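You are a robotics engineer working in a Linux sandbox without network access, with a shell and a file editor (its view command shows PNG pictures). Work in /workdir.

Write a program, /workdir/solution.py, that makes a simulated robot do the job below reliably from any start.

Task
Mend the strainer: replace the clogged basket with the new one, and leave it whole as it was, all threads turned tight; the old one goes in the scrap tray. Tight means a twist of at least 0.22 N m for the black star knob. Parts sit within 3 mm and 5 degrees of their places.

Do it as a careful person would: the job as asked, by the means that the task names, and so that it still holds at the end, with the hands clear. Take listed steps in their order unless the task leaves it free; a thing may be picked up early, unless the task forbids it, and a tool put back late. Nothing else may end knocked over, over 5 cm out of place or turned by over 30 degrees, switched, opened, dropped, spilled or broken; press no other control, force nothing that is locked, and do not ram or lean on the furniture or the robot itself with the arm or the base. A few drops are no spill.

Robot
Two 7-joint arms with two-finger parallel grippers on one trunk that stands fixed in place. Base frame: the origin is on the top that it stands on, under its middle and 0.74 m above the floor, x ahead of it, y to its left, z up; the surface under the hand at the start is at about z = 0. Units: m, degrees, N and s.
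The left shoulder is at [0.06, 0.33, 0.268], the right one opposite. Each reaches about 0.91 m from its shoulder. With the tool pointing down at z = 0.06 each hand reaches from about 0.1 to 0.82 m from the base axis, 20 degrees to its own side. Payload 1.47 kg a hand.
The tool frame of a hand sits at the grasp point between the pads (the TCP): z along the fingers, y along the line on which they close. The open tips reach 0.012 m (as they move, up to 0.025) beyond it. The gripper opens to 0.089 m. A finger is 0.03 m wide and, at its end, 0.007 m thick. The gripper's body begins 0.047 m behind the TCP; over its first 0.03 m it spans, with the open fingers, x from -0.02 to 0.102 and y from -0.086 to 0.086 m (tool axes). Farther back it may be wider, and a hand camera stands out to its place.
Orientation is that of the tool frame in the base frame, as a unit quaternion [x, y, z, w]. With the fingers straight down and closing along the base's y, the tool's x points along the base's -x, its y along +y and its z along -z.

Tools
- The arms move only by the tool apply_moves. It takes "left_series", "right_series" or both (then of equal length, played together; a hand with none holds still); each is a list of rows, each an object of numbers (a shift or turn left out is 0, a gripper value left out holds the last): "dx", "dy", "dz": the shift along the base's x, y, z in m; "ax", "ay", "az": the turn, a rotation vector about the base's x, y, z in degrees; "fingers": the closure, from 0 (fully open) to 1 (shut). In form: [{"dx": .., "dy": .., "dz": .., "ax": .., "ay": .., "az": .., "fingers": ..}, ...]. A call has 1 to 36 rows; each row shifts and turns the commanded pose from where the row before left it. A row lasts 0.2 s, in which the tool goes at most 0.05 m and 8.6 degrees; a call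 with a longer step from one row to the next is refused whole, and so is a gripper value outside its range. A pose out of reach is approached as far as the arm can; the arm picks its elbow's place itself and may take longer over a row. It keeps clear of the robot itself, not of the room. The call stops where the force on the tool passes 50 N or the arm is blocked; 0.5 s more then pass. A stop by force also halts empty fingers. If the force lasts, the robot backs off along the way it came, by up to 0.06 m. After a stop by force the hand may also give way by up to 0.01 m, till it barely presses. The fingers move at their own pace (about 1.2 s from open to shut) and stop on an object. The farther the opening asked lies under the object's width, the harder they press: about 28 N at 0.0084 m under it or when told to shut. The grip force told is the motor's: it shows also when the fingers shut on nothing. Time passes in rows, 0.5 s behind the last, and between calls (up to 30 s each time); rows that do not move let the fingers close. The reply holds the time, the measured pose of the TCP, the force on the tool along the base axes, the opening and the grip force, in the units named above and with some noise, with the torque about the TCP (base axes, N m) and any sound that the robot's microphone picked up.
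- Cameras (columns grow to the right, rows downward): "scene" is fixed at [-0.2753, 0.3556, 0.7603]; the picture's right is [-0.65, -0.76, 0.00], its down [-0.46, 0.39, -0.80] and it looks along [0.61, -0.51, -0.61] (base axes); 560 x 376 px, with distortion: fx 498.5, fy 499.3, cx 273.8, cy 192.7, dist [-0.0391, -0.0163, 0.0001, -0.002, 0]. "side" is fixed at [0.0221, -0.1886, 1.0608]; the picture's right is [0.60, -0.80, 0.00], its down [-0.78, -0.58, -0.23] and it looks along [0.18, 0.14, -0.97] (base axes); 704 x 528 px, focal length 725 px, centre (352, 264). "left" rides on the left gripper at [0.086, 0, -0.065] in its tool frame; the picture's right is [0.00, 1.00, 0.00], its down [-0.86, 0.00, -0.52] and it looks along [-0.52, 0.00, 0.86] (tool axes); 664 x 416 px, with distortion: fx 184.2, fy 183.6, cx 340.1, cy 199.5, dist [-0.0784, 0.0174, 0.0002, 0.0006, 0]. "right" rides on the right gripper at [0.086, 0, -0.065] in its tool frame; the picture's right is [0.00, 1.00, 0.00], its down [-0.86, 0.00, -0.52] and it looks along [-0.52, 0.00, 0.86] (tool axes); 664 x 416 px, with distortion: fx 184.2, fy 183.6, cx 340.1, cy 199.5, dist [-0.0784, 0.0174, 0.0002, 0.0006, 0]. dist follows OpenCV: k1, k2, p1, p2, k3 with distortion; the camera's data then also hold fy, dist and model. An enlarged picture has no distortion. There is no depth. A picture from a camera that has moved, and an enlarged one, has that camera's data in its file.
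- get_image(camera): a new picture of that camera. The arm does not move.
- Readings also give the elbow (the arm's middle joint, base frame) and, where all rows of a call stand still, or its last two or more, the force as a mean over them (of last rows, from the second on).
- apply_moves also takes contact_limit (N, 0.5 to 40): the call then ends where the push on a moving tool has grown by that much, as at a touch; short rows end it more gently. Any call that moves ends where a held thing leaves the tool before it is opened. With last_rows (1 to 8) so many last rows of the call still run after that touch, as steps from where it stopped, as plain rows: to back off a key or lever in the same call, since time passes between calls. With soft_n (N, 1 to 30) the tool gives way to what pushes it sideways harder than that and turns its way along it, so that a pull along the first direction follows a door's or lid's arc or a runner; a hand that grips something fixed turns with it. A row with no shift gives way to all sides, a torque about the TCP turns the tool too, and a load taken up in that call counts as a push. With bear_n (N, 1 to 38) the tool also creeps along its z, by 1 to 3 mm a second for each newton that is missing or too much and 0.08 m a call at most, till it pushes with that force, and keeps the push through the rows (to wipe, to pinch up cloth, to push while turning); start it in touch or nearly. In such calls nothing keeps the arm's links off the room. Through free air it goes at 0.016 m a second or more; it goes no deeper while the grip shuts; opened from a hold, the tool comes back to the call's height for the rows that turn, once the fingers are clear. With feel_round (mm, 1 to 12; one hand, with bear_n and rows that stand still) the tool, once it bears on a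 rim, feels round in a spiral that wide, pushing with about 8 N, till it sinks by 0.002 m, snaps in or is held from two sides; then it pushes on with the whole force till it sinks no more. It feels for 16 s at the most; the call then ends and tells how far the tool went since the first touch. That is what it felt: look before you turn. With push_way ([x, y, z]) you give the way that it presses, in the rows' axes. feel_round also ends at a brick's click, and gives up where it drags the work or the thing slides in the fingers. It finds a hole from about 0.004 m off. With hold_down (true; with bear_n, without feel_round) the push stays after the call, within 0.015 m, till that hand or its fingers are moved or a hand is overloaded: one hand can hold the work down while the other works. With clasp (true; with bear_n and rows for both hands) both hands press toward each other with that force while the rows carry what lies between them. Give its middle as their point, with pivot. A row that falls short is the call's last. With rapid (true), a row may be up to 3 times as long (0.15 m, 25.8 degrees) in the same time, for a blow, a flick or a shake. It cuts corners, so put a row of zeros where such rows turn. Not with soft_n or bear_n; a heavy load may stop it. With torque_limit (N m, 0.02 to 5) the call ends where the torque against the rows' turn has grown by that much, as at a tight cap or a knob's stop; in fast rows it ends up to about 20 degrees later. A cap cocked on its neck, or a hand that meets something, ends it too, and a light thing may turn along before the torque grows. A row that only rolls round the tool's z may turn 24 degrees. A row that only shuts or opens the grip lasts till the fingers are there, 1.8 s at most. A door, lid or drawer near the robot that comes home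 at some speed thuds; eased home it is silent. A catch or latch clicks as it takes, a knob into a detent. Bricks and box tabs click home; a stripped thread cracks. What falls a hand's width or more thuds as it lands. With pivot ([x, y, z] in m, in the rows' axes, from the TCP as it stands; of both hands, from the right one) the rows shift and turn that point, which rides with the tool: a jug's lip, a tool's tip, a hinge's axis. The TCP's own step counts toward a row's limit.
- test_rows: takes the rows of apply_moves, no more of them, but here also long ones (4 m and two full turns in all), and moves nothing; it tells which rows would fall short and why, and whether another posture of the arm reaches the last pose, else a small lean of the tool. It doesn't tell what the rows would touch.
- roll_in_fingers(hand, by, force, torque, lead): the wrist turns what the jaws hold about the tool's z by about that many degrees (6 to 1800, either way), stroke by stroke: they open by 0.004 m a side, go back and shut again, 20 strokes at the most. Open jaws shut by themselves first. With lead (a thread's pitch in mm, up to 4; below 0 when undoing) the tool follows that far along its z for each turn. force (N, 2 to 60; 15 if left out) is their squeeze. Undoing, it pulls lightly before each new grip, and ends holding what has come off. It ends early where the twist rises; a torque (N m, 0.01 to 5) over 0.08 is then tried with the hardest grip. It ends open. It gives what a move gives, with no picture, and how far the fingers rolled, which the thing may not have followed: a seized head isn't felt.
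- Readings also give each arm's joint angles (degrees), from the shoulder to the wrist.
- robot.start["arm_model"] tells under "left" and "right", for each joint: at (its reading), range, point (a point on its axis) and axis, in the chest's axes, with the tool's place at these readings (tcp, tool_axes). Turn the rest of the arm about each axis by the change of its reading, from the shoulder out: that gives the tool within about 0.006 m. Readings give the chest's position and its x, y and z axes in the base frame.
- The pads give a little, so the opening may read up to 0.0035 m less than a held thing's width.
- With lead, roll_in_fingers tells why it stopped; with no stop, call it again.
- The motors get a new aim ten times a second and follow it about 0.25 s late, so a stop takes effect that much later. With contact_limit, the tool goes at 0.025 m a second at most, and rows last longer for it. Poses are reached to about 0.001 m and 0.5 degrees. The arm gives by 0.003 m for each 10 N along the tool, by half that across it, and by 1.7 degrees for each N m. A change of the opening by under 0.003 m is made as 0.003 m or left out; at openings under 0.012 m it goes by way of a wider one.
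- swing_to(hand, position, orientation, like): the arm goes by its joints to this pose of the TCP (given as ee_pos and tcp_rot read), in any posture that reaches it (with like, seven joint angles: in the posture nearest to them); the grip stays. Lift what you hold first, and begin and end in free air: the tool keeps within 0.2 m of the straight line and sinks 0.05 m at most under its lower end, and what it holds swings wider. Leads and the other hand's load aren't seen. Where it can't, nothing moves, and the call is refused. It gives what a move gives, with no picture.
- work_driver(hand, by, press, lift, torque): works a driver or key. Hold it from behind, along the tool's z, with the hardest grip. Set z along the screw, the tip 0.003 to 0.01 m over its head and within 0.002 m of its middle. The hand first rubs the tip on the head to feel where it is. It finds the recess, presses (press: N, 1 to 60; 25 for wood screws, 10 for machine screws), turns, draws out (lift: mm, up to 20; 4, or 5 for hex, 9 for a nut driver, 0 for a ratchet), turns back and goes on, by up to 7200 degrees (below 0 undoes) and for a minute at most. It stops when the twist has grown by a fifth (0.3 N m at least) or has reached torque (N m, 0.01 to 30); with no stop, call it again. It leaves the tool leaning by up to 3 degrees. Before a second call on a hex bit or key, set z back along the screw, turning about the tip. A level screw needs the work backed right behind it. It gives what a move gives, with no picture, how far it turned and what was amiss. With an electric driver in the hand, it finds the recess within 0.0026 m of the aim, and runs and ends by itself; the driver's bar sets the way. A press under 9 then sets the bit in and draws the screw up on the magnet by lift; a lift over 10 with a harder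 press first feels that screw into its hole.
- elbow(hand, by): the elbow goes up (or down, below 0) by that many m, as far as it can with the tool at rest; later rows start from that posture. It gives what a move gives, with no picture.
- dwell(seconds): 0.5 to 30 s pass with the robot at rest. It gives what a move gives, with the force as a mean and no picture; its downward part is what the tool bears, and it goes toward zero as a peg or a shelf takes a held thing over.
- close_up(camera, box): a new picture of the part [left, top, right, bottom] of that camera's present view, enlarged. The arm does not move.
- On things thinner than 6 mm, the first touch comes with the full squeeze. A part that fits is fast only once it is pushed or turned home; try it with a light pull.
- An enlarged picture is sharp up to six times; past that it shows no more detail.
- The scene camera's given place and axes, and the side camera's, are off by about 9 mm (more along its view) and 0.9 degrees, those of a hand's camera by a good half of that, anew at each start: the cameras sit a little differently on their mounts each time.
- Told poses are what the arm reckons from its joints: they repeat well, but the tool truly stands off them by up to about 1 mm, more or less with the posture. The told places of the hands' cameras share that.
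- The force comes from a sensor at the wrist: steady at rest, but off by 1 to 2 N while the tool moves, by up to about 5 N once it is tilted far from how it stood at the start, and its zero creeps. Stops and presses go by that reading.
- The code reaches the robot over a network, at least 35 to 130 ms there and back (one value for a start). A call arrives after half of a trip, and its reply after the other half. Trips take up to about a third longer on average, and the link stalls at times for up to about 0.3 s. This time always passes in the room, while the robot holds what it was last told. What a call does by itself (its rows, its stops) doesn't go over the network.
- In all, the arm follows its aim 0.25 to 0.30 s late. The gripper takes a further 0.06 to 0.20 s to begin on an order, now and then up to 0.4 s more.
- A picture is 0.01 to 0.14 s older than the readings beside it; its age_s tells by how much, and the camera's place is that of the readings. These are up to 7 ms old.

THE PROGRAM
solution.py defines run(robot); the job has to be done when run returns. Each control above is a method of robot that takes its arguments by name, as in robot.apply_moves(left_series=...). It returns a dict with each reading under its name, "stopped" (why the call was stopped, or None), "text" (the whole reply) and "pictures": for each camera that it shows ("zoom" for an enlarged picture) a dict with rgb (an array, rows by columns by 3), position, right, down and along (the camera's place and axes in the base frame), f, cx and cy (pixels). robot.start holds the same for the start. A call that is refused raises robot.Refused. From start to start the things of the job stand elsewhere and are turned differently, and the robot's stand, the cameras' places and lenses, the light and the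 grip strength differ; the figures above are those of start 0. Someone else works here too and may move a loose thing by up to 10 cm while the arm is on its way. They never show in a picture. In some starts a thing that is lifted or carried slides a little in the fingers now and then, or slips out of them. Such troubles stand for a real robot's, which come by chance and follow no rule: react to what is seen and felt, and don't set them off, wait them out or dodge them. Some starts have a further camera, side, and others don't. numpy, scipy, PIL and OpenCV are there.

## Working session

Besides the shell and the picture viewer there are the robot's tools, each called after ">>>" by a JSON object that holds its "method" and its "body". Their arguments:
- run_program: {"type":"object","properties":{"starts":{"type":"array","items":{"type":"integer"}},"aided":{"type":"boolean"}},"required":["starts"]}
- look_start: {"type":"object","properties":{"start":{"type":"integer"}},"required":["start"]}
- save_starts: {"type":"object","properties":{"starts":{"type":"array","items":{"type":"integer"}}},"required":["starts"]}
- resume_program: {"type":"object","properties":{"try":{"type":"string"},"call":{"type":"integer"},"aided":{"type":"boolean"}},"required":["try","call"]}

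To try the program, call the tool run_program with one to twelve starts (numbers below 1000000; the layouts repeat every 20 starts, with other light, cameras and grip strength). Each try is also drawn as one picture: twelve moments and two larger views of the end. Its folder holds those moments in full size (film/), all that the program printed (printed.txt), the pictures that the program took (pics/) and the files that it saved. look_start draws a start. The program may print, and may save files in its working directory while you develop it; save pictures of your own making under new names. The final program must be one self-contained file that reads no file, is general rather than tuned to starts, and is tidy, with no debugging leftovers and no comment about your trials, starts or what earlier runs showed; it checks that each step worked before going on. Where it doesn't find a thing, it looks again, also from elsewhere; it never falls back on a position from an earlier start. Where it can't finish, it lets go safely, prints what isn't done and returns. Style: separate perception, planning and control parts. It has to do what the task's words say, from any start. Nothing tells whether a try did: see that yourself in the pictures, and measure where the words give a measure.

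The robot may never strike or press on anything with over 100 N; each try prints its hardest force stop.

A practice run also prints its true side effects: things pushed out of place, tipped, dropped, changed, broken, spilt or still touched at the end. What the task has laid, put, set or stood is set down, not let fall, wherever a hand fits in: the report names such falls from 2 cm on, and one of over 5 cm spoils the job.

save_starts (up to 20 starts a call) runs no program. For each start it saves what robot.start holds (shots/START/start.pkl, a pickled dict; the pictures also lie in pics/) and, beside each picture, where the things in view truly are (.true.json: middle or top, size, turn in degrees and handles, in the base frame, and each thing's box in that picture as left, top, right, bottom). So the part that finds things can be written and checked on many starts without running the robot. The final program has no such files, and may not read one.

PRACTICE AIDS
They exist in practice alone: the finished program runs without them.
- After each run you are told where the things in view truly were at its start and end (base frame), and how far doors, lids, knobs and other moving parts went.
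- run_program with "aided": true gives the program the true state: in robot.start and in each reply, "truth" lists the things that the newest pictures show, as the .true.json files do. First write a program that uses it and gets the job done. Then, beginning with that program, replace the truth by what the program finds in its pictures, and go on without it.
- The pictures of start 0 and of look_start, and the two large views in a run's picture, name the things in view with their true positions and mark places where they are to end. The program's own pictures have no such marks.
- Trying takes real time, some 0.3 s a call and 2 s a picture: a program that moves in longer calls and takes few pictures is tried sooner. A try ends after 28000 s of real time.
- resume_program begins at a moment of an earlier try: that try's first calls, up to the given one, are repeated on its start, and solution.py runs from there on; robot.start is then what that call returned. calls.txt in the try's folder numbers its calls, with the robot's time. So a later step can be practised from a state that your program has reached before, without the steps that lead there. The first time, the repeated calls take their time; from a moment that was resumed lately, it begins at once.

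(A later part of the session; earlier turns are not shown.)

```bash
cd /workdir && cat src/1_model.py src/2a_shapes.py src/2b_models.py
```

```text
"""Replace the clogged basket of the coolant strainer.

The strainer is taken apart (knobs, bar, bell, plug), the clogged basket goes in the scrap tray,
and the strainer is built up again round the new basket, as its leaflet shows.

Parts of this file: geometry and dimensions, perception, planning, control, the job.
Lengths are in m, angles in degrees, and poses in the robot's base frame unless noted.
"""
from collections import Counter
from contextlib import suppress
from dataclasses import dataclass
from functools import cache, cached_property, partial
from itertools import product

import cv2
import numpy as np
from scipy import ndimage
from scipy.spatial.transform import Rotation

# ----------------------------------------------------------------------------------------------
# Geometry
# ----------------------------------------------------------------------------------------------

UP = np.array([0.0, 0.0, 1.0])


def wrap(angle, period=360):
    return (angle + period / 2) % period - period / 2


def heading(vector):
    return np.degrees(np.arctan2(vector[1], vector[0]))


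def toward(angle):
    return np.array([np.cos(np.radians(angle)), np.sin(np.radians(angle)), 0.0])


def turn(rotation_vector):
    return Rotation.from_rotvec(rotation_vector, degrees=True).as_matrix()


def turn_between(start, end):
    return Rotation.from_matrix(end @ start.T).as_rotvec(degrees=True)


def swing(start, end):
    """The rotation vector of the smallest turn that takes one unit vector to another."""
    axis = np.cross(start, end)
    size = np.linalg.norm(axis)
    return axis * np.degrees(np.arctan2(size, start @ end)) / max(size, 1e-9)


def level_distance(a, b):
    return float(np.hypot(a[0] - b[0], a[1] - b[1]))


class Pose:
    """A rigid frame: position p and rotation matrix R."""

    def __init__(self, p=(0, 0, 0), R=None):
        self.p = np.array(p, float)
        self.R = np.eye(3) if R is None else R

    def __matmul__(self, other):
        return Pose(self.p + self.R @ other.p, self.R @ other.R)

    def __call__(self, points):
        return np.asarray(points) @ self.R.T + self.p

    def inverse(self):
        return Pose(-self.R.T @ self.p, self.R.T)

    def shifted(self, shift):
        return Pose(self.p + shift, self.R)

    def raised(self, height):
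        return self.shifted(height * UP)

    def at_height(self, z):
        return self.raised(z - self.p[2])

    @property
    def axis(self):
        return self.R[:, 2]

    @property
    def yaw(self):
        return heading(self.R[:, 0])

    @property
    def lean(self):
        return np.degrees(np.arctan2(self.R[2, 0], -self.R[2, 2]))

    @property
    def tilt(self):
        return np.degrees(np.arccos(np.clip(self.R[2, 2], -1, 1)))


def upright(position, yaw=0.0):
    return Pose(position, turn(yaw * UP))


def tool_pose(position, yaw, lean=0.0):
    """Fingers down, camera side towards yaw; a positive lean points the fingers that way too."""
    return Pose(position, turn(yaw * UP) @ turn([0, -lean, 0]) @ np.diag([1.0, -1.0, -1.0]))


# ----------------------------------------------------------------------------------------------
# Dimensions
# ----------------------------------------------------------------------------------------------

STUD_OFFSET = 0.064
STUD_TOP = 0.177
THREAD_PITCH = 0.00125
THREAD_START = 0.172
BASE_SIZE = (0.1837, 0.1095, 0.008)
TRAY_SIZE = (0.15, 0.12, 0.04)
TRAY_FLOOR = 0.004
FULL_GAP = 0.089
PAD_MIDDLE = 0.012
SHOULDERS = {'left': np.array([0.06, 0.33, 0.268]), 'right': np.array([0.06, -0.33, 0.268])}


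def finger_tip(gap):
    """How far the finger tips reach beyond the TCP at this opening."""
    return float(np.interp(gap, [0.035, 0.055, 0.072, FULL_GAP], [0.025, 0.0223, 0.0185, 0.012]))


@dataclass(frozen=True)
class Part:
    """A loose part. Its frame stands at the middle of its foot, with z along its axis.

    It is gripped at the height grip when it stands, with the finger tips over the height ledge,
    and at the height waist when it has fallen.
    """
    name: str
    kind: str
    height: float
    radius: float
    grip: float
    grip_width: float
    waist: float
    seat: tuple
    ledge: float = 0.0


KNOBS = (Part('first knob', 'knob', 0.022, 0.018, 0.0155, 0.0325, 0.015, (-STUD_OFFSET, 0, 0.164)),
         Part('second knob', 'knob', 0.022, 0.018, 0.0155, 0.0325, 0.015, (STUD_OFFSET, 0, 0.164)))
BAR = Part('clamp bar', 'bar', 0.012, 0.085, 0.015, 0.030, 0.006, (0, 0, 0.152))
BELL = Part('bell cover', 'bell', 0.108, 0.036, 0.063, 0.072, 0.055, (0, 0, 0.044))
PLUG = Part('magnet plug', 'plug', 0.035, 0.023, 0.032, 0.0156, 0.0153, (0, 0, 0.088), ledge=0.017)
OLD_BASKET = Part('clogged basket', 'old basket', 0.072, 0.023, 0.052, 0.046, 0.036, (0, 0, 0.030))
NEW_BASKET = Part('new basket', 'new basket', 0.072, 0.023, 0.052, 0.046, 0.036, (0, 0, 0.030))
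TRAY = Part('scrap tray', 'tray', TRAY_SIZE[2], 0.096, 0, 0, 0, ())

ROUND_KINDS = ('bell', 'plug', 'old basket', 'new basket')
FALLEN_TILTS = {'knob': (55, 90, 180), 'plug': (73, 131, 180), 'bell': (90,), 'old basket': (90, 180),
                'new basket': (90, 180)}


class Trouble(Exception):
    """The job can't go on."""


class Setback(Exception):
    """A step didn't work and may be tried again."""


class Lost(Setback):
    """A part isn't where it was thought to be."""

    def __init__(self, part):
        super().__init__(f'the {part.name} was not where it should be')
        self.part = part


# ----------------------------------------------------------------------------------------------
# Perception: what the things look like
# ----------------------------------------------------------------------------------------------

ANY, HOLE, BLACK, GREY, BRIGHT, SMOOTH, MESH, BROWN, RED, YELLOW, BLUE = range(11)
SAMPLE_STEP = 0.008
CIRCLE = np.array([toward(angle) for angle in range(0, 360, 10)])


def subdivide(corners):
    """Points along a polyline, with the number of the stretch that each but the last begins."""
    points, stretches = [], []
    for i, (a, b) in enumerate(zip(corners[:-1], corners[1:])):
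        count = int(np.ceil(np.linalg.norm(b - a) / SAMPLE_STEP))
        points += [a + (b - a) * k / count for k in range(count)]
        stretches += [i] * count
    return np.array(points + [corners[-1]]), np.array(stretches)


def unit(vectors):
    return vectors / np.maximum(np.linalg.norm(vectors, axis=-1, keepdims=True), 1e-12)


class Solid:
    """A convex body: an outline swept along a profile of (radius, z, colour from there on).

    It holds samples of its faces and of the edges between them, and its bounding planes.
    """

    def __init__(self, profile, at, outline=CIRCLE):
        levels, stretches = subdivide(np.array([row[:2] for row in profile]))
        grid = at(levels[:, :1, None] * outline + levels[:, 1:, None] * UP)
        beside = np.roll(grid, -1, axis=1)
        spans = np.cross(beside[1:] - grid[:-1], grid[1:] - beside[:-1]) / 2
        normals = unit(spans)
        middles = (grid[1:] + grid[:-1] + beside[1:] + beside[:-1]) / 4
        colours = np.array([profile[i][2] for i in stretches])[:, None] + np.zeros(len(outline), int)
        self.faces = np.dstack([middles, normals, colours, np.linalg.norm(spans, axis=-1)]).reshape(-1, 8)
        rings = np.dstack([(grid + beside)[1:-1] / 2, (beside - grid)[1:-1], normals[:-1], normals[1:],
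                           (colours[:-1] != colours[1:]) & (np.minimum(colours[:-1], colours[1:]) <= HOLE)])
        ribs = np.dstack([(grid[1:] + grid[:-1]) / 2, grid[1:] - grid[:-1], normals,
                          np.roll(normals, 1, axis=1), 0 * colours])
        self.edges = np.vstack([rings.reshape(-1, 13), ribs.reshape(-1, 13)])
        bend = np.sum(self.edges[:, 6:9] * self.edges[:, 9:12], axis=1)
        self.edges[bend < np.cos(np.radians(40)), 12] = 1
        self.edges = self.edges[(bend < 0.9999) | (self.edges[:, 12] > 0)]
        planes = np.dstack([normals, np.sum(normals * middles, axis=-1)]).reshape(-1, 4)
        self.planes = planes[np.unique(planes.round(5), axis=0, return_index=True)[1]]

    def hides(self, points, eye):
        """Whether the body stands between each point and the eye."""
        normals, offsets = self.planes[:, :3], self.planes[:, 3] - 2e-4
        outside = points @ normals.T - offsets
        change = normals @ eye - offsets - outside
        crossing = -outside / np.where(np.abs(change) < 1e-12, 1e-12, change)
        enters = np.where(change < 0, crossing, 0).max(axis=1)
        leaves = np.where(change >= 0, crossing, 1).min(axis=1)
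        return enters < leaves


def drum(radius, low, high, colour, at=Pose()):
    return Solid([(0, low, colour), (radius, low, colour), (radius, high, colour), (0, high)], at)


def block(length, width, low, high, colour, at=Pose()):
    corners = np.array([(1, -1, 0), (1, 1, 0), (-1, 1, 0), (-1, -1, 0), (1, -1, 0)]) * [length / 2, width / 2, 0]
    half = min(length, width) / 2
    profile = [(0, low, colour), (half, low, colour), (half, high, colour), (0, high)]
    return Solid(profile, at, subdivide(corners)[0][:-1] / half)


def ball_round(points):
    middle = (points.min(axis=0) + points.max(axis=0)) / 2
    return middle, np.linalg.norm(points - middle, axis=1).max()


class Shape:
    """A thing made of solids."""

    def __init__(self, *solids):
        self.solids = solids
        self.edges = np.vstack([solid.edges for solid in solids])
        self.faces = np.vstack([solid.faces for solid in solids])
        self.middle, self.reach = ball_round(self.edges[:, :3])
        self.centres, self.radii = map(np.array, zip(*[ball_round(solid.edges[:, :3]) for solid in solids]))

    def hides(self, points, eye):
        offsets = self.centres - eye
        near = np.sum(offsets ** 2, axis=1) - (unit(points - eye) @ offsets.T) ** 2 < (self.radii + 0.001) ** 2
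        hidden = np.zeros(len(points), bool)
        for i in np.flatnonzero(near.any(axis=0)):
            hidden[near[:, i]] |= self.solids[i].hides(points[near[:, i]], eye)
        return hidden

    def facing_edges(self, eye):
        sight = eye - self.edges[:, :3]
        one = np.sum(sight * self.edges[:, 6:9], axis=1) > 0
        other = np.sum(sight * self.edges[:, 9:12], axis=1) > 0
        return self.edges[(one != other) | (one & (self.edges[:, 12] > 0))]

    def apparent_length(self, eye):
        """The length of all the edges that the eye sees, as it sees them."""
        edges = self.facing_edges(eye)
        edges = edges[~self.hides(edges[:, :3], eye)]
        return np.linalg.norm(np.cross(edges[:, 3:6], unit(eye - edges[:, :3])), axis=1).sum()

    def visible_edges(self, eye, count):
        """About so many points, evenly spread on the edges that the eye sees, with directions."""
        edges = self.facing_edges(eye)
        chosen, within = spread(np.linalg.norm(edges[:, 3:6], axis=1) ** 0.5, 2 * count)
        points = edges[chosen, :3] + within[:, None] * edges[chosen, 3:6]
        seen = np.flatnonzero(~self.hides(points, eye))
        seen = seen[spread(np.ones(len(seen)), min(count, len(seen)))[0]]
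        return points[seen], unit(edges[chosen[seen], 3:6])

    def visible_faces(self, eye, count):
        """About so many points on the coloured faces that the eye sees, with their colours."""
        facing = np.sum(unit(eye - self.faces[:, :3]) * self.faces[:, 3:6], axis=1)
        faces = self.faces[spread(self.faces[:, 7] * facing * (facing > 0.3) * (self.faces[:, 6] > HOLE),
                                  2 * count)[0]]
        faces = faces[~self.hides(faces[:, :3], eye)]
        return faces[:, :3], faces[:, 6].astype(int)


def spread(sizes, count):
    """Even steps through a row of pieces: the piece each falls in, and where (-0.5 to 0.5)."""
    ends = np.cumsum(sizes)
    if len(ends) == 0 or ends[-1] == 0:
        return np.zeros(0, int), np.zeros(0)
    marks = (np.arange(count) + 0.5) * ends[-1] / count
    pieces = np.searchsorted(ends, marks)
    return pieces, 0.5 - (ends[pieces] - marks) / sizes[pieces]


def knob_solids(at):
    core = [(0, 0.009, BLACK), (0.01456, 0.009, BLACK), (0.01456, 0.022, BLACK), (0.00423, 0.022, HOLE), (0, 0.022)]
    hub = [(0, 0, HOLE), (0.00423, 0, BRIGHT), (0.0113, 0, BRIGHT), (0.0113, 0.009, ANY), (0, 0.009)]
    lobes = [drum(0.0055, 0.009, 0.021, BLACK, at @ Pose(0.01315 * toward(a))) for a in range(0, 360, 60)]
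    return [Solid(hub, at), Solid(core, at), *lobes]


def bar_solids(at):
    holes = [drum(0.0048, -1e-4, 0.0121, HOLE, at @ Pose([x, 0, 0])) for x in (-STUD_OFFSET, STUD_OFFSET)]
    return [block(0.1677, 0.030, 0, 0.012, YELLOW, at), *holes]


def bell_solids(at):
    body = [(0, 0, HOLE), (0.032, 0, GREY), (0.036, 0, GREY), (0.036, 0.080, GREY), (0.0336, 0.0874, ANY), (0, 0.0888)]
    return [Solid(body, at), drum(0.0131, 0.0883, 0.108, GREY, at)]


def plug_solids(at):
    handle = [(0, 0.015, RED), (0.0079, 0.015, RED), (0.0079, 0.0332, RED), (0.0073, 0.0345, RED),
              (0.0061, 0.035, RED), (0, 0.035)]
    return [drum(0.0186, 0, 0.013, BLACK, at), drum(0.0227, 0.013, 0.0177, GREY, at), Solid(handle, at)]


def basket_solids(at, wall, bottom):
    return [Solid([(0, 0, bottom), (0.023, 0, bottom), (0.023, 0.008, wall), (0.023, 0.072, ANY),
                   (0.021, 0.072, HOLE), (0, 0.072)], at)]


def base_solids():
    solids = [block(*BASE_SIZE[:2], 0, BASE_SIZE[2], BLUE), drum(0.0393, 0.008, 0.044, ANY)]
    for side in (-1, 1):
        stud = Pose([side * STUD_OFFSET, 0, 0])
        solids += [drum(0.0074, 0.008, 0.152, ANY, stud), drum(0.004, 0.152, STUD_TOP, ANY, stud),
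                   drum(0.0105, 0.039, 0.068, ANY, Pose([0, 0, 0.025], turn([90 * side, 0, 0]))),
                   *[drum(0.00575, 0.008, 0.014, ANY, Pose([side * 0.0782, y, 0])) for y in (-0.041, 0.041)]]
    return solids


SOLIDS = {'knob': knob_solids, 'bar': bar_solids, 'bell': bell_solids, 'plug': plug_solids,
          'old basket': partial(basket_solids, wall=BROWN, bottom=BROWN),
          'new basket': partial(basket_solids, wall=MESH, bottom=SMOOTH)}

# A thing's telling colour, the height at which it shows, and how far off it may be seen in a search.
MARKS = {'knob': (BLACK, 0.015, 0.02), 'bar': (YELLOW, 0.006, 0.012), 'bell': (GREY, 0.09, 0.03),
         'plug': (RED, 0.02, 0.03), 'old basket': (BROWN, 0.04, 0.02), 'new basket': (MESH, 0.06, 0.025),
         'tray': (RED, 0.02, 0.002), 'strainer': (YELLOW, 0.164, 0.012)}


@cache
def shape_of(kind):
    if kind == 'tray':
        return Shape(block(*TRAY_SIZE[:2], 0, TRAY_SIZE[2], RED))
    if kind == 'tray walls':
        length, width, height = TRAY_SIZE
        return Shape(block(length, width, -0.001, TRAY_FLOOR, RED),
                     *[block(0.006, span, 0, height, RED, upright((across / 2 - 0.003) * toward(angle), angle))
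                       for angle, (across, span) in zip(range(0, 360, 90), [(length, width), (width, length)] * 2)])
    if kind == 'strainer':
        return Shape(base_solids()[0], bar_solids(Pose(BAR.seat))[0], drum(0.036, 0.008, 0.13, ANY),
                     *[drum(0.017, 0.173, 0.186, BLACK, Pose(knob.seat * (1 - UP))) for knob in KNOBS])
    return Shape(*SOLIDS[kind](Pose()))


@cache
def strainer_shape(parts):
    """The strainer's base with these parts in their seats."""
    return Shape(*base_solids(), *[solid for part in parts for solid in SOLIDS[part.kind](Pose(part.seat))])


@cache
def hand_shape(gap):
    tip = finger_tip(gap)
    solids = [block(0.06, 0.19, -0.11, -0.044, ANY)]
    for side in (-1, 1):
        solids += [block(0.033, 0.013, -0.03, tip + 0.002, ANY, Pose([0, side * (gap / 2 + 0.006), 0])),
                   block(0.036, 0.04, -0.05, tip - 0.035, ANY, Pose([0, side * (gap / 2 + 0.022), 0]))]
    return Shape(*solids)
```

```bash
cd /workdir && cat src/2c_views.py src/2d_find.py
```

```text
# ----------------------------------------------------------------------------------------------
# Perception: pictures, and matching shapes to them
# ----------------------------------------------------------------------------------------------

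EDGE_NOISE = 0.0015


def ramp(value, low, high):
    return np.clip((value - low) / (high - low), 0, 1)


class Lens:
    """What is known of a hand camera: the error of its mount, and the table's colour in it."""

    def __init__(self):
        self.mount = Pose()
        self.table_colour = None


class View:
    """A picture from a hand camera, with the hand as it stood in it."""

    def __init__(self, picture, lens, tool, gap, shrink=1.0):
        self.source = (picture, lens, tool, gap)
        self.lens, self.tool = lens, tool
        self.hand = hand_shape(round(gap, 3))
        axes = np.column_stack([picture['right'], picture['down'], picture['along']])
        self.told = Pose(picture['position'], Rotation.from_matrix(axes).as_matrix())
        full = np.asarray(picture['rgb'], np.float32)
        self.size = np.round(np.array(full.shape[1::-1]) / shrink).astype(int)
        self.rgb = cv2.resize(full, self.size, interpolation=cv2.INTER_AREA)
        scale = self.size / np.array(full.shape[1::-1])
        self.focal = np.array([picture['f'], picture.get('fy', picture['f'])]) * scale
        self.centre = np.array([picture['cx'], picture['cy']]) * scale - 0.5
        self.distortion = picture.get('dist', np.zeros(5))

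    @property
    def camera(self):
        return self.told @ self.lens.mount

    def coarse(self, point, resolution):
        """The same view with pixels of at least that size (m) at the point."""
        return View(*self.source, shrink=max(1.0, resolution / self.pixel_size(point)))

    def pixel_size(self, point):
        return max(self.camera.inverse()(point)[2], 0.02) / self.focal[0]

    def project(self, points, camera=None):
        local = (camera or self.camera).inverse()(points)
        depth = np.maximum(local[..., 2], 1e-3)
        x, y = local[..., 0] / depth, local[..., 1] / depth
        k1, k2, p1, p2, k3 = self.distortion
        r2 = np.minimum(x * x + y * y, 6.0)
        gain = 1 + r2 * (k1 + r2 * (k2 + r2 * k3))
        bent = [x * gain + 2 * p1 * x * y + p2 * (r2 + 2 * x * x),
                y * gain + p1 * (r2 + 2 * y * y) + 2 * p2 * x * y]
        return np.stack(bent, axis=-1) * self.focal + self.centre

    def inside(self, pixels):
        return np.all((pixels >= 1) & (pixels <= self.size - 2), axis=-1)

    def read(self, image, pixels, *layer):
        """The image's values at these pixels; zero outside it."""
        u, v = np.moveaxis(np.clip(np.rint(pixels), 0, self.size - 1).astype(int), -1, 0)
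        return image[(v, u) + layer] * self.inside(pixels)

    def shows(self, points, others=()):
        """Whether each point is in the picture and hidden neither by the hand nor by others."""
        clear = self.inside(self.project(points))
        for shape, pose in [(self.hand, self.tool), *others]:
            into = pose.inverse()
            clear &= ~shape.hides(into(points), into(self.camera.p))
        return clear

    @cached_property
    def tones(self):
        """Logarithmic colour, in which an edge counts alike in light and in shade."""
        return np.log(cv2.GaussianBlur(self.rgb, (0, 0), 0.7) + 15)

    @cached_property
    def slopes(self):
        """The strength of the edge at each pixel, and its doubled direction scaled by that."""
        gx, gy = (cv2.Sobel(self.tones, cv2.CV_32F, *order) / 8 for order in ((1, 0), (0, 1)))
        xx, yy, xy = (np.mean(pair, axis=2) for pair in (gx * gx, gy * gy, gx * gy))
        return np.dstack([xx + yy, xx - yy, 2 * xy])

    @cached_property
    def grain(self):
        return max(np.sqrt(np.percentile(self.slopes[..., 0], 30)), 0.002)

    @cached_property
    def edge_field(self):
        return cv2.GaussianBlur(self.slopes[..., 1:] / (self.slopes[..., :1] + (3 * self.grain) ** 2), (0, 0), 0.8)

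    @cached_property
    def shades(self):
        """Colour relative to the table's."""
        table = self.lens.table_colour
        if table is None:
            table = np.median(self.rgb[:self.size[1] // 2], axis=(0, 1))
        return (cv2.GaussianBlur(self.rgb, (0, 0), 0.8) + 4) / (table + 4)

    @cached_property
    def colours(self):
        """For each colour, from 0 to 1, how well each pixel agrees with it."""
        r, g, b = np.moveaxis(self.shades, -1, 0)
        plain = ramp(self.shades.max(axis=2) / self.shades.min(axis=2), 1.55, 1.25)
        rough = np.sqrt(cv2.GaussianBlur(self.slopes[..., 0], (0, 0), 1.5)) / self.grain
        maps = {ANY: np.ones_like(r),
                HOLE: np.ones_like(r),
                BLACK: ramp((r + g + b) / 3, 0.8, 0.6) * ramp(b / r, 1.7, 1.4),
                GREY: plain * ramp(g, 0.3, 0.5),
                BRIGHT: plain * ramp(g, 0.5, 0.8),
                SMOOTH: ramp(rough, 8, 3),
                MESH: plain * ramp(rough, 1.5, 3.5),
                BROWN: ramp(r / b, 1.05, 1.3) * ramp(g, 0.95, 0.75),
                RED: ramp(r / g, 1.25, 1.6),
                YELLOW: ramp(g / b, 1.3, 1.8) * ramp(r / g, 1.6, 1.35),
                BLUE: ramp(b / r, 1.2, 1.5)}
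        return np.dstack([maps[colour] for colour in sorted(maps)])


def edge_samples(shape, pose, view, others, count):
    """The shape's edge points in sight (its own frame), and their normals in the picture."""
    points, directions = shape.visible_edges(pose.inverse()(view.camera.p), count)
    clear = view.shows(pose(points), others)
    points, directions = points[clear], directions[clear]
    along = unit(view.project(pose(points + 1e-4 * directions)) - view.project(pose(points)))
    return points, along[:, ::-1] * [1, -1]


def likeness(shape, pose, view, shifts, others=(), count=80):
    """How well the picture shows the shape at each shift from the pose: about 0 to 1."""
    points, normals = edge_samples(shape, pose, view, others, count)
    if len(points) < count / 4:
        return np.zeros(len(shifts))
    pixels = view.project(pose(points) + shifts[:, None])
    agreement = (view.read(view.edge_field, pixels, 0) * (normals[:, 0] ** 2 - normals[:, 1] ** 2)
                 + view.read(view.edge_field, pixels, 1) * 2 * normals[:, 0] * normals[:, 1])
    edges = agreement.sum(axis=1) / max(len(points), 0.6 * count)
    spots, colours = shape.visible_faces(pose.inverse()(view.camera.p), count // 3)
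    clear = view.shows(pose(spots), others)
    if not clear.any():
        return edges / 2
    pixels = view.project(pose(spots[clear]) + shifts[:, None])
    return edges * view.read(view.colours, pixels, colours[clear]).mean(axis=1)


def nearest_edges(view, pixels, normals, span):
    """Along each normal, the offset of the best edge within the span (pixels), and its weight."""
    steps = np.arange(-np.ceil(span) - 2, np.ceil(span) + 2.1, 0.5)
    lines = pixels[:, None] + steps[:, None] * normals[:, None]
    tones = 0
    for side in (-1.5, 0, 1.5):
        spots = (lines + side * normals[:, None, ::-1] * [1, -1]).astype(np.float32)
        tones = tones + cv2.remap(view.tones, spots, None, cv2.INTER_LINEAR, borderMode=cv2.BORDER_REPLICATE) / 3
    slope = np.sqrt(np.mean((tones[:, 2:] - tones[:, :-2]) ** 2, axis=2))
    before, here, after = slope[:, :-2], slope[:, 1:-1], slope[:, 2:]
    strength = here ** 2 / (here ** 2 + (3 * view.grain) ** 2)
    merit = (here >= before) * (here > after) * strength * here ** 0.3 * np.exp(-(steps[2:-2] / span) ** 2)
    best = (np.arange(len(pixels)), merit.argmax(axis=1))
    peak = 0.25 * (after - before)[best] / np.maximum((2 * here - before - after)[best], 1e-9)
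    return steps[2:-2][best[1]] + np.clip(peak, -0.25, 0.25), strength[best] * (merit[best] > 0)


def nudged(pose, change, centre=(0, 0, 0)):
    """The pose shifted by change[:3] and turned by change[3:] about a point, all in its own frame."""
    rotation = turn(change[3:])
    return pose @ Pose(change[:3] + centre - rotation @ centre, rotation)


def fit_edges(shape, views, posed, doubts, spans, others=(), count=240):
    """Finds the unknowns with which the shape's edges fall on those of the pictures.

    posed(unknowns, view) gives the poses of the shape and of the camera. The unknowns are
    expected to be zero within doubts. The edges are sought within the spans (m), one after another.
    """
    scaled = np.zeros(len(doubts))
    for span in spans:
        matches = []
        for view in views:
            pose, camera = posed(scaled * doubts, view)
            apparent = view.camera @ camera.inverse() @ pose
            points, normals = edge_samples(shape, apparent, view, others, count)
            if len(points):
                size = view.pixel_size(apparent(shape.middle))
                pixels = view.project(apparent(points))
                offsets, weights = nearest_edges(view, pixels, normals, max(span / size, 1.5))
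                matches.append((view, points, normals, pixels + offsets[:, None] * normals, weights, size))
        if not matches:
            break

        def misses(values):
            rows = []
            for view, points, normals, targets, _, size in matches:
                pose, camera = posed(values * doubts, view)
                rows.append(size * np.sum((view.project(pose(points), camera) - targets) * normals, axis=1))
            return np.concatenate(rows)

        for _ in range(3):
            miss = misses(scaled)
            slope = np.column_stack([misses(scaled + 1e-2 * step) - miss for step in np.eye(len(doubts))]) / 1e-2
            weights = np.concatenate([match[4] for match in matches]) / (1 + (2.5 * miss / span) ** 2) / EDGE_NOISE ** 2
            scaled -= np.linalg.solve(slope.T @ (slope * weights[:, None]) + np.eye(len(doubts)),
                                      slope.T @ (weights * miss) + scaled)
    return scaled * doubts


# ----------------------------------------------------------------------------------------------
# Perception: the table, and finding things on it
# ----------------------------------------------------------------------------------------------

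LEAST_PATCH, FULL_PATCH = 0.0008, 0.004


def lattice(*axes):
    return np.stack(np.meshgrid(*axes, indexing='ij'), axis=-1).reshape(-1, len(axes)).astype(float)


def steps(reach, step):
    count = round(reach / step)
    return np.arange(-count, count + 1) * step


def ring_round(site):
    return np.array([site.p + radius * toward(a) for radius in (0.13, 0.17, 0.21) for a in range(0, 360, 6)])


def warmth(colours):
    return np.log((colours[..., 0] + 1e-3) / (colours[..., 2] + 1e-3))


def table_colour(views, site):
    """The colour that the table round the strainer has in these views of one camera.

    The leaflet's card may be nearly as grey, but is warmer.
    """
    ring = ring_round(site)
    samples = np.vstack([view.read(view.rgb, view.project(ring[view.shows(ring)])[:, None], np.arange(3))
                         for view in views])
    if not len(samples):
        return None
    warmths = warmth(samples)
    typical = max(warmths, key=lambda value: np.sum(np.abs(warmths - value) < 0.025) * (1 - 4 * value))
    alike = samples[np.abs(warmths - typical) < 0.03]
    return np.median(alike[:, 1]) * alike.sum(axis=0) / alike[:, 1].sum()


def table_pixels(view, seeds):
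    """The pixels of bare table: smooth grey that hangs together with that at the seeds."""
    brightness = view.shades.mean(axis=2)
    smooth = view.slopes[..., 0] < np.maximum(3.2 * view.grain, 0.014) ** 2
    plain = (view.shades.max(axis=2) < 1.16 * view.shades.min(axis=2)) & (cv2.blur(warmth(view.shades), (5, 5)) < 0.04)
    alike = (smooth & plain & (brightness > 0.45) & (brightness < 1.4)).astype(np.uint8)
    _, regions = cv2.connectedComponents(cv2.morphologyEx(alike, cv2.MORPH_OPEN, np.ones((4, 4))), connectivity=4)
    hits = np.bincount(view.read(regions, view.project(seeds[view.shows(seeds)])), minlength=1)
    table = [region for region in np.flatnonzero(hits >= 4)
             if region and 0.7 < np.median(brightness[regions == region]) < 1.2]
    return cv2.morphologyEx(np.isin(regions, table).astype(np.uint8), cv2.MORPH_CLOSE, np.ones((7, 7))) > 0


class Ground:
    """An upper bound on the height of whatever stands on the table, apart from the known things.

    Space through which a camera saw the table is empty, and so is all above it.
    The tool poses on the way to which the hand met something are kept as bumps.
    """
    CELL = 0.005
    CORNER = np.array([-0.35, -0.85])
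    SIZE = (300, 340)
    LEVELS = np.arange(20) * 0.014

    def __init__(self, views, site, known):
        spots = self.CORNER + lattice(*[np.arange(0, n, 2) + 1 for n in self.SIZE]) * self.CELL
        points = np.dstack([spots[:, None].repeat(len(self.LEVELS), 1), self.LEVELS + np.zeros((len(spots), 1))])
        empty = np.any([view.read(table_pixels(view, ring_round(site)), view.project(points)) for view in views], axis=0)
        heights = np.cumprod(~empty, axis=1).sum(axis=1) * self.LEVELS[1]
        self.height = np.kron(heights.reshape(self.SIZE[0] // 2, -1), np.ones((2, 2)))
        self.bumps = []
        self.clear(known)

    def bare_from(self, spots, eye):
        """Whether the table was bare at each spot, with nothing standing between it and the eye."""
        rays = spots[:, None] + np.linspace(0, 0.9, 24)[:, None] * (eye - spots)[:, None]
        return np.all(self.height[self.cells(rays)] <= rays[..., 2], axis=1)

    def clear(self, known):
        covered = ndimage.binary_fill_holes(self.relief(known) > 0)
        self.height[ndimage.distance_transform_edt(~covered) * self.CELL < 0.025] = 0
        self.height = ndimage.grey_opening(self.height, 5)

    def block(self, shape, pose):
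        self.height = np.maximum(self.height, self.relief([(shape, pose)]))

    def cells(self, points):
        index = np.floor((np.asarray(points)[..., :2] - self.CORNER) / self.CELL).astype(int)
        return tuple(np.moveaxis(np.clip(index, 0, np.array(self.SIZE) - 1), -1, 0))

    def relief(self, things):
        """The height map of these (shape, pose) pairs alone."""
        relief = np.zeros(self.SIZE)
        for shape, pose in things:
            for solid in shape.solids:
                points = pose(solid.edges[:, :3])
                hull = cv2.convexHull(np.column_stack(self.cells(points)[::-1]).astype(np.int32))
                relief = np.maximum(relief, cv2.fillConvexPoly(np.zeros(self.SIZE), hull, points[:, 2].max()))
        return relief


def resting(shape, rotation):
    """The pose in which the shape, so turned, lies on the table with its middle over the origin."""
    position = -rotation @ shape.middle
    position[2] = -(shape.edges[:, :3] @ rotation[2]).min()
    return Pose(position, rotation)


@cache
def rests(kind, step, fallen):
    """The ways in which a thing stands on the table, and if asked those in which it lies after a fall."""
    shape = shape_of(kind)
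    period = {'knob': 60, 'bar': 180, 'tray': 180, 'strainer': 180}.get(kind, 10)
    return [resting(shape, turn(yaw * UP) @ turn([0, tilt, 0]) @ turn(30 * UP * (0 < tilt < 180)))
            for tilt in (0, *FALLEN_TILTS.get(kind, ()) * fallen)
            for yaw in (range(0, 360, step) if tilt % 180 else range(0, period, 10))]


def search_resolution(shape):
    return float(np.clip(shape.reach / 18, 0.0012, 0.004))


def best_fit(fits):
    return max(fits, key=lambda fit: fit[0])


def best_first(fits):
    return sorted(fits, key=lambda fit: -fit[0])


def best_of(shape, pose, views, shifts, others, count=80):
    """The best mean likeness in the views among these shifts, and the pose that has it."""
    scores = np.mean([likeness(shape, pose, view, shifts, others, count) for view in views], axis=0)
    return scores.max(), pose.shifted(shifts[scores.argmax()])


def best_shift(shape, pose, views, reach, others=()):
    step = 1.6 * search_resolution(shape)
    return best_of(shape, pose, views, lattice(steps(reach, step), steps(reach, step), [0]), others)


def promising(kind, marks, view):
    """Whether the picture has the thing's telling colour at each of these points."""
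    colour = MARKS[kind][0]
    marked = view.colours[..., colour] > 0.4
    if colour in (GREY, MESH):
        marked &= view.slopes[..., 0] > (3 * view.grain) ** 2
    distance = ndimage.distance_transform_edt(~ndimage.binary_opening(marked, np.ones((2, 2))))
    depth = view.camera.inverse()(marks)[:, 2]
    return view.read(distance, view.project(marks)) * depth / view.focal[0] < MARKS[kind][2]


def distinct(shape, found, count):
    """The best few of these (likeness, pose) pairs that differ from one another."""
    kept = []
    for _, pose in best_first(found)[:200]:
        if len(kept) < count and all(level_distance(pose(shape.middle), other(shape.middle)) > 0.02
                                     or pose.axis @ other.axis < 0.9 for other in kept):
            kept.append(pose)
    return kept


def candidates(kind, views, centre, reach, others=()):
    """Where the pictures may show the thing standing on the table: (likeness, pose), the best first."""
    shape = shape_of(kind)
    cells = centre * (1 - UP) + lattice(steps(reach, 0.03), steps(reach, 0.03), [0])
    cells = cells[np.linalg.norm(cells[:, :2] - centre[:2], axis=1) < reach + 0.02]
    marks = cells + MARKS[kind][1] * UP
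    shown = np.array([view.shows(marks, others) for view in views])
    views = [view.coarse(view.camera.p * (1 - UP) + marks[0] * UP, search_resolution(shape)) for view in views]
    votes = shown & np.array([promising(kind, marks, view) for view in views])
    votes &= 2 * votes.sum(axis=0) >= shown.sum(axis=0)
    nearness = np.array([1 / np.linalg.norm(marks - view.camera.p, axis=1) for view in views]) * votes
    found = [best_shift(shape, pose.shifted(cells[i]), [views[k]], 0.016, others)
             for i in range(len(cells)) for k in np.argsort(-nearness[:, i])[:2] if votes[k, i]
             for pose in rests(kind, 10, fallen=False)]
    ranked = []
    for pose in distinct(shape, found, 10):
        scores = [best_shift(shape, pose, [view], 0.008, others)[0] for view in views
                  if view.shows(pose(shape.middle)[None], others)[0]]
        ranked.append((sum(scores) / (len(scores) + 0.2), pose))
    return best_first(ranked)


def newcomers(view, ground, known, centre, reach):
    """The spots where the picture shows many sharp edges though the table was bare, the likeliest first."""
    offsets, eye = steps(reach, ground.CELL), view.camera.p
    spots = centre * (1 - UP) + lattice(offsets, offsets, [0])
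    bare = (ground.bare_from(spots, eye) & view.shows(spots, known)).reshape(len(offsets), -1)
    pixel = view.camera.inverse()(spots)[:, 2] / view.focal[0] * np.linalg.norm(eye - spots, axis=1) / eye[2]
    clear = ndimage.distance_transform_edt(bare).ravel() * ground.CELL > 0.004 + 3 * pixel
    slopes = view.read(ndimage.maximum_filter(view.slopes[..., 0], 3), view.project(spots))
    sharp = clear * ramp(np.sqrt(slopes), 0.035, 0.08) * ground.CELL ** 2
    labels, count = ndimage.label(ndimage.binary_dilation(sharp.reshape(bare.shape) > 0, iterations=3))
    patches = [sharp * (labels.ravel() == label) for label in range(1, count + 1)]
    found = [(patch.sum(), patch @ spots / patch.sum()) for patch in patches if patch.sum() > LEAST_PATCH]
    return [spot for _, spot in best_first(
        (min(area, FULL_PATCH) / (1 + (level_distance(spot, centre) / 0.15) ** 2), spot) for area, spot in found)]


def calibrate(views, site, parts):
    """Sets the mount of the camera that took these views; gives the strainer's likeness and pose."""
    shape, lens = strainer_shape(parts), views[0].lens
    coarse = [view.coarse(site(shape.middle), 0.0015) for view in views]
    shifts = lattice(*[steps(0.021, 0.003)] * 3)
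    trials = [(turned, [likeness(shape, turned, view, shifts, count=120) for view in coarse])
              for turned in (site @ upright([0, 0, 0], yaw) for yaw in steps(10, 2.5))]
    site, scores = max(trials, key=lambda trial: np.max(trial[1], axis=1).sum())
    seen = shifts[np.argmax(scores, axis=1)]
    causes = np.vstack([np.column_stack([np.eye(3)[:, :2], -view.camera.R]) for view in views])
    guess = np.linalg.lstsq(causes, seen.ravel(), rcond=0.05)[0]
    site, lens.mount = site.shifted([guess[0], guess[1], 0]), lens.mount @ Pose(guess[2:])

    def moved(unknowns):
        return site @ upright([unknowns[6], unknowns[7], 0], unknowns[8])

    unknowns = fit_edges(shape, views, lambda values, view: (moved(values), nudged(view.camera, values[:6])),
                         np.array([0.004] * 3 + [0.5] * 3 + [0.004, 0.004, 4]),
                         (0.005, 0.004, 0.003, 0.002, 0.0015, 0.001, 0.001), count=500)
    lens.mount = nudged(lens.mount, unknowns[:6])
    site = moved(unknowns)
    return np.mean([likeness(shape, site, view, np.zeros((1, 3)), count=200) for view in views]), site
```

```bash
cd /workdir && cat src/2e_measure.py src/4_control.py
```

```text
# ----------------------------------------------------------------------------------------------
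# Perception: measuring a thing from near by
# ----------------------------------------------------------------------------------------------

FIT_SPANS = (0.003, 0.002, 0.0015, 0.001, 0.001)


def fitted(shape, pose, views, frame, doubts, others):
    """The likeness and the pose after a fit in which the thing may shift and turn in a frame."""
    def moved(change):
        return nudged(frame, change) @ frame.inverse() @ pose

    change = fit_edges(shape, views, lambda values, view: (moved(values), view.camera), np.array(doubts),
                       FIT_SPANS, others)
    return best_of(shape, moved(change), [view.coarse(frame.p, 0.0005) for view in views], np.zeros((1, 3)), others, 300)


def measure_resting(kind, pose, views, others, reach, askew=False):
    """The likeness and the true pose of a thing that lies about as posed; if asked, it may sit askew."""
    shape = shape_of(kind)
    frame = Pose(pose(shape.middle))
    level = pose.tilt < 5 or pose.tilt > 175
    yaws = [0] if level and kind in ROUND_KINDS else steps(30 if level else 12, 6)
    coarse = [view.coarse(frame.p, search_resolution(shape) * 0.7) for view in views]
    pose = best_fit(best_shift(shape, frame @ upright(0 * UP, yaw) @ frame.inverse() @ pose, coarse, reach, others)
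                    for yaw in yaws)[1]
    shifts = lattice(steps(reach, 0.0008), steps(reach, 0.0008), [0])
    pose = best_of(shape, pose, [view.coarse(frame.p, 0.0008) for view in views], shifts, others, 400)[1]
    rise, tilt = (0.003, 6) if askew else (3e-4, 0.01) if level else (0.001, 4)
    return fitted(shape, pose, views, Pose(pose(shape.middle)), [0.004, 0.004, rise, tilt, tilt, 6], others)


def identify(kind, spot, reach, views, others):
    """The likeness and the pose of a thing that stands or lies within reach of a spot on its floor.

    Of poses that fit alike, the one that accounts for more of the edges is taken.
    """
    shape = shape_of(kind)

    def merit(fit):
        return (fit[0] - 0.25) * sum(shape.apparent_length(fit[1].inverse()(view.camera.p)) for view in views)

    coarse = [view.coarse(spot, search_resolution(shape) * 0.7) for view in views]
    found = [best_shift(shape, pose.shifted(spot), coarse, reach, others) for pose in rests(kind, 15, fallen=True)]
    return max((measure_resting(kind, pose, views, others, shape.reach / 4) for pose in distinct(shape, found, 5)),
               key=merit)


def identify_seated(kind, seat, views, others):
    """The likeness and the pose of a part that has fallen back into its seat, or nearly."""
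    fits = [measure_resting(kind, seat, views, others, 0.002)]
    if fits[0][0] < 0.5:
        fits += [measure_resting(kind, seat.raised(height), views, others, 0.012, askew=True)
                 for height in (0, 0.007, 0.014, 0.024)]
    return best_fit(fits)


def measure_held(kind, held, view, others):
    """The likeness and the true pose (tool frame) of a thing that may have slid in the fingers.

    Of the poses that fit about equally well, the one that has slid and tipped the least is taken.
    """
    shape, tool = shape_of(kind), view.tool
    frame = tool @ Pose([0, 0, PAD_MIDDLE])
    coarse = view.coarse(tool.p, 0.0007)
    slides = lattice([0], [0], np.arange(-0.02, 0.008, 0.0007))
    fits = []
    for pitches, shifts, spare, weight in (([0], np.zeros((1, 3)), 1, 1.0), ([0], slides, 1, 0.95),
                                           (steps(18, 3), slides, 6, 0.85)):
        trials = []
        for pitch, spin in product(pitches, steps(30, 10)[1:] if kind == 'knob' else [0]):
            pose = nudged(frame, np.array([0, 0, 0, 0, pitch, 0])) @ frame.inverse() @ tool @ held @ upright(0 * UP, spin)
            scores = likeness(shape, pose, coarse, shifts, others, 160) * (1 - abs(pitch) / 150)
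            trials.append((scores.max(), pose.shifted(shifts[scores.argmax()])))
        doubts = [0.001, 5e-4, 0.002, 0.3, 0.4 * spare, 3 if kind == 'knob' else 0.5]
        score, pose = fitted(shape, best_fit(trials)[1], [view], frame, doubts, others)
        fits.append((weight * score, score, tool.inverse() @ pose))
    return best_fit(fits)[1:]


class Scene:
    """What is known of the workplace: the strainer's site, the parts' poses and the ground.

    felt_home holds the parts that the hand has felt go all the way down into their seats.
    """

    def __init__(self, site):
        self.ground = None
        self.poses, self.felt_home = {}, set()
        self.set_site(site)

    def set_site(self, site):
        self.site = site
        self.poses.update({part: self.seat(part) for part in (OLD_BASKET, PLUG, BELL, BAR, *KNOBS)})

    def seat(self, part):
        return self.site @ Pose(part.seat)

    def seated(self, part):
        pose, seat = self.poses[part], self.seat(part)
        return level_distance(pose.p, seat.p) < 0.0045 and abs(pose.p[2] - seat.p[2]) < 0.0025 and pose.tilt < 4

    def on_strainer(self, part):
        x, y, z = self.site.inverse()(self.poses[part].p)
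        return abs(x) < 0.1 and abs(y) < 0.06 and z > 0.025 and self.poses[part].tilt < 20

    def showing(self):
        """The parts that are to be seen on the strainer."""
        mounted = [part for part in self.poses if self.on_strainer(part)]
        return tuple(part for part in mounted if BELL not in mounted or part in (BELL, BAR, *KNOBS))

    def things(self, *but, strainer=True):
        """(shape, pose) pairs of all that is known, but for these parts."""
        parts = [part for part in self.poses if part not in but and (strainer or not self.on_strainer(part))]
        return [(strainer_shape(()), self.site)] * strainer + [
            (shape_of('tray walls' if part is TRAY else part.kind), self.poses[part]) for part in parts]

    def over_tray(self, points, margin=0.0):
        offsets = np.abs(self.poses[TRAY].inverse()(points)[..., :2])
        return np.all(offsets < np.array(TRAY_SIZE[:2]) / 2 + margin, axis=-1)

    def hiding_places(self):
        """(spot, reach) for the floors other than the table's on which a part may have landed."""
        return [(self.site(BASE_SIZE[2] * UP), BASE_SIZE[0] / 2)] + [
            (pose(TRAY_FLOOR * UP), TRAY_SIZE[0] / 2) for part, pose in self.poses.items() if part is TRAY]


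# ----------------------------------------------------------------------------------------------
# Control: one arm with its gripper and camera
# ----------------------------------------------------------------------------------------------

MAX_ROWS = 36
FREE_STEP, CARRY_STEP, FEEL_STEP = 0.03, 0.02, 0.004
TURN_STEP, ROLL_STEP = 8.2, 24
ROLLING_GAP = 0.046
STILL = {}


def rows_along(poses, step, turn_step=TURN_STEP):
    """Rows that lead through the poses at an even pace."""
    changes = np.array([np.r_[b.p - a.p, turn_between(a.R, b.R)] for a, b in zip(poses, poses[1:])])
    spans = np.maximum(np.linalg.norm(changes[:, :3], axis=1) / step, np.linalg.norm(changes[:, 3:], axis=1) / turn_step)
    ends = np.cumsum(spans + 1e-9)
    rows, before = [], poses[0]
    for mark in np.linspace(0, ends[-1], int(ends[-1]) + 2)[1:]:
        i = min(np.searchsorted(ends, mark), len(ends) - 1)
        change = changes[i] * (1 - (ends[i] - mark) / (spans[i] + 1e-9))
        pose = Pose(poses[i].p + change[:3], turn(change[3:]) @ poses[i].R)
        values = np.r_[pose.p - before.p, turn_between(before.R, pose.R)]
        rows.append(dict(zip(('dx', 'dy', 'dz', 'ax', 'ay', 'az'), values.tolist())))
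        before = pose
    return rows


def roll_rows(angle, rise=0.0):
    count = max(1, int(np.ceil(abs(angle) / ROLL_STEP)))
    return [{'az': float(angle / count), 'dz': float(rise / count)}] * count


def fingers_row(gap):
    return {'fingers': float(np.clip(1 - gap / FULL_GAP, 0, 1))}


class Arm:
    def __init__(self, robot, side):
        self.robot, self.side, self.reply = robot, side, robot.start
        self.lens, self.calibrated = Lens(), False
        self.first_view = self.as_view(robot.start['pictures'][side])
        self.load = self.held = None

    def reading(self, name):
        return np.array(self.reply[f'{self.side}_{name}'], float)

    @property
    def tool(self):
        return Pose(self.reading('ee_pos'), Rotation.from_quat(self.reading('tcp_rot')).as_matrix())

    @property
    def gap(self):
        return float(self.reading('finger_gap'))

    @property
    def contorted(self):
        return contorted(self.side, self.tool, self.reading('joint angles'), self.reading('elbow'))

    def as_view(self, picture):
        return View(picture, self.lens, self.tool, self.gap)

    def view(self):
        return self.as_view(self.robot.get_image(camera=self.side)['pictures'][self.side])

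    def zoom(self, points, margin):
        """An enlarged picture of the points with a margin (m) round them."""
        sample = self.first_view
        pixels = sample.project(points, self.tool @ sample.tool.inverse() @ sample.camera)
        low, high = np.clip(pixels.min(axis=0), 0, sample.size), np.clip(pixels.max(axis=0), 0, sample.size)
        pad = margin * sample.focal[0] / np.linalg.norm(points.mean(axis=0) - self.tool(0.08 * toward(0) - 0.06 * UP))
        half = sample.size / 2 * np.clip(((high - low + 2 * pad) / sample.size).max(), 1 / 6, 1)
        middle = np.clip((low + high) / 2, half, sample.size - half)
        box = np.rint(np.r_[middle - half, middle + half]).astype(int).tolist()
        return self.as_view(self.robot.close_up(camera=self.side, box=box)['pictures']['zoom'])

    def play(self, rows, **limits):
        """Runs the rows, and tells whether one of the limits given ended them."""
        for first in range(0, len(rows), MAX_ROWS):
            self.reply = self.robot.apply_moves(**{f'{self.side}_series': rows[first:first + MAX_ROWS]}, **limits)
            stop = self.reply['stopped'] or ''
            if self.load and ('left the tool' in stop or self.gap < 0.005):
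                raise Lost(self.load)
            if limits and stop:
                return True
            if stop or 'out of reach' in self.reply['text']:
                raise Setback(stop or 'a pose was out of reach')
        return False

    def reaches(self, poses):
        """Whether the arm could go through these poses."""
        rows = next(rows for rows in (rows_along([self.tool, *poses], 0.03 * k, 12 * k) for k in range(1, 20))
                    if len(rows) <= MAX_ROWS)
        try:
            return 'would fall short' not in self.robot.test_rows(**{f'{self.side}_series': rows})['text']
        except self.robot.Refused:
            return False

    def follow(self, legs, gap=None):
        """Goes through each list of poses in turn; the fingers take up the gap after the first."""
        rows, start = [], self.tool
        for leg in legs:
            rows += rows_along([start, *leg], CARRY_STEP if self.load else FREE_STEP)
            rows.append(STILL if gap is None else fingers_row(gap))
            start = leg[-1]
        self.play(rows)
        for _ in range(2):
            tool = self.tool
            if np.linalg.norm(start.p - tool.p) > 4e-4 or np.linalg.norm(turn_between(tool.R, start.R)) > 0.3:
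                self.play(rows_along([tool, start], CARRY_STEP))

    def feel_to(self, pose, force):
        """Goes slowly to the pose, and tells whether a touch ended the move."""
        return self.play(rows_along([self.tool, pose], FEEL_STEP), contact_limit=force)

    def feel_round(self):
        """Bears lightly on the rim that the load has met, and circles till it sinks in."""
        self.play([STILL, STILL], bear_n=6, feel_round=2.5)

    def set_gap(self, gap):
        self.play([fingers_row(gap)])

    def regrip(self, angle, position):
        """Lets go of a knob, rolls back round it by the angle and grips it again at the position."""
        pose = tool_pose(position, self.tool.yaw + angle)
        self.play([fingers_row(ROLLING_GAP), *roll_rows(angle)])
        self.play([*rows_along([self.tool, pose], FEEL_STEP), STILL, fingers_row(0)])

    def release(self, gap):
        self.load = self.held = None
        self.set_gap(gap)

    def swing(self, pose, joints):
        try:
            self.reply = self.robot.swing_to(hand=self.side, position=pose.p.tolist(), like=joints,
                                             orientation=Rotation.from_matrix(pose.R).as_quat().tolist())
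        except self.robot.Refused as refusal:
            raise Setback(f'the {self.side} arm could not swing: {refusal}') from refusal

    def swing_home(self):
        self.swing(home_pose(self.side), [0, -20, 0, 120, 0, 80, 0])

    def swing_to_rest(self):
        """Stands the arm upright over its shoulder, out of the other's way."""
        self.swing(tool_pose(SHOULDERS[self.side] + [0.111, 0, 0.897], 0, 155), [0, -10, 0, 35, 0, 0, 0])
```

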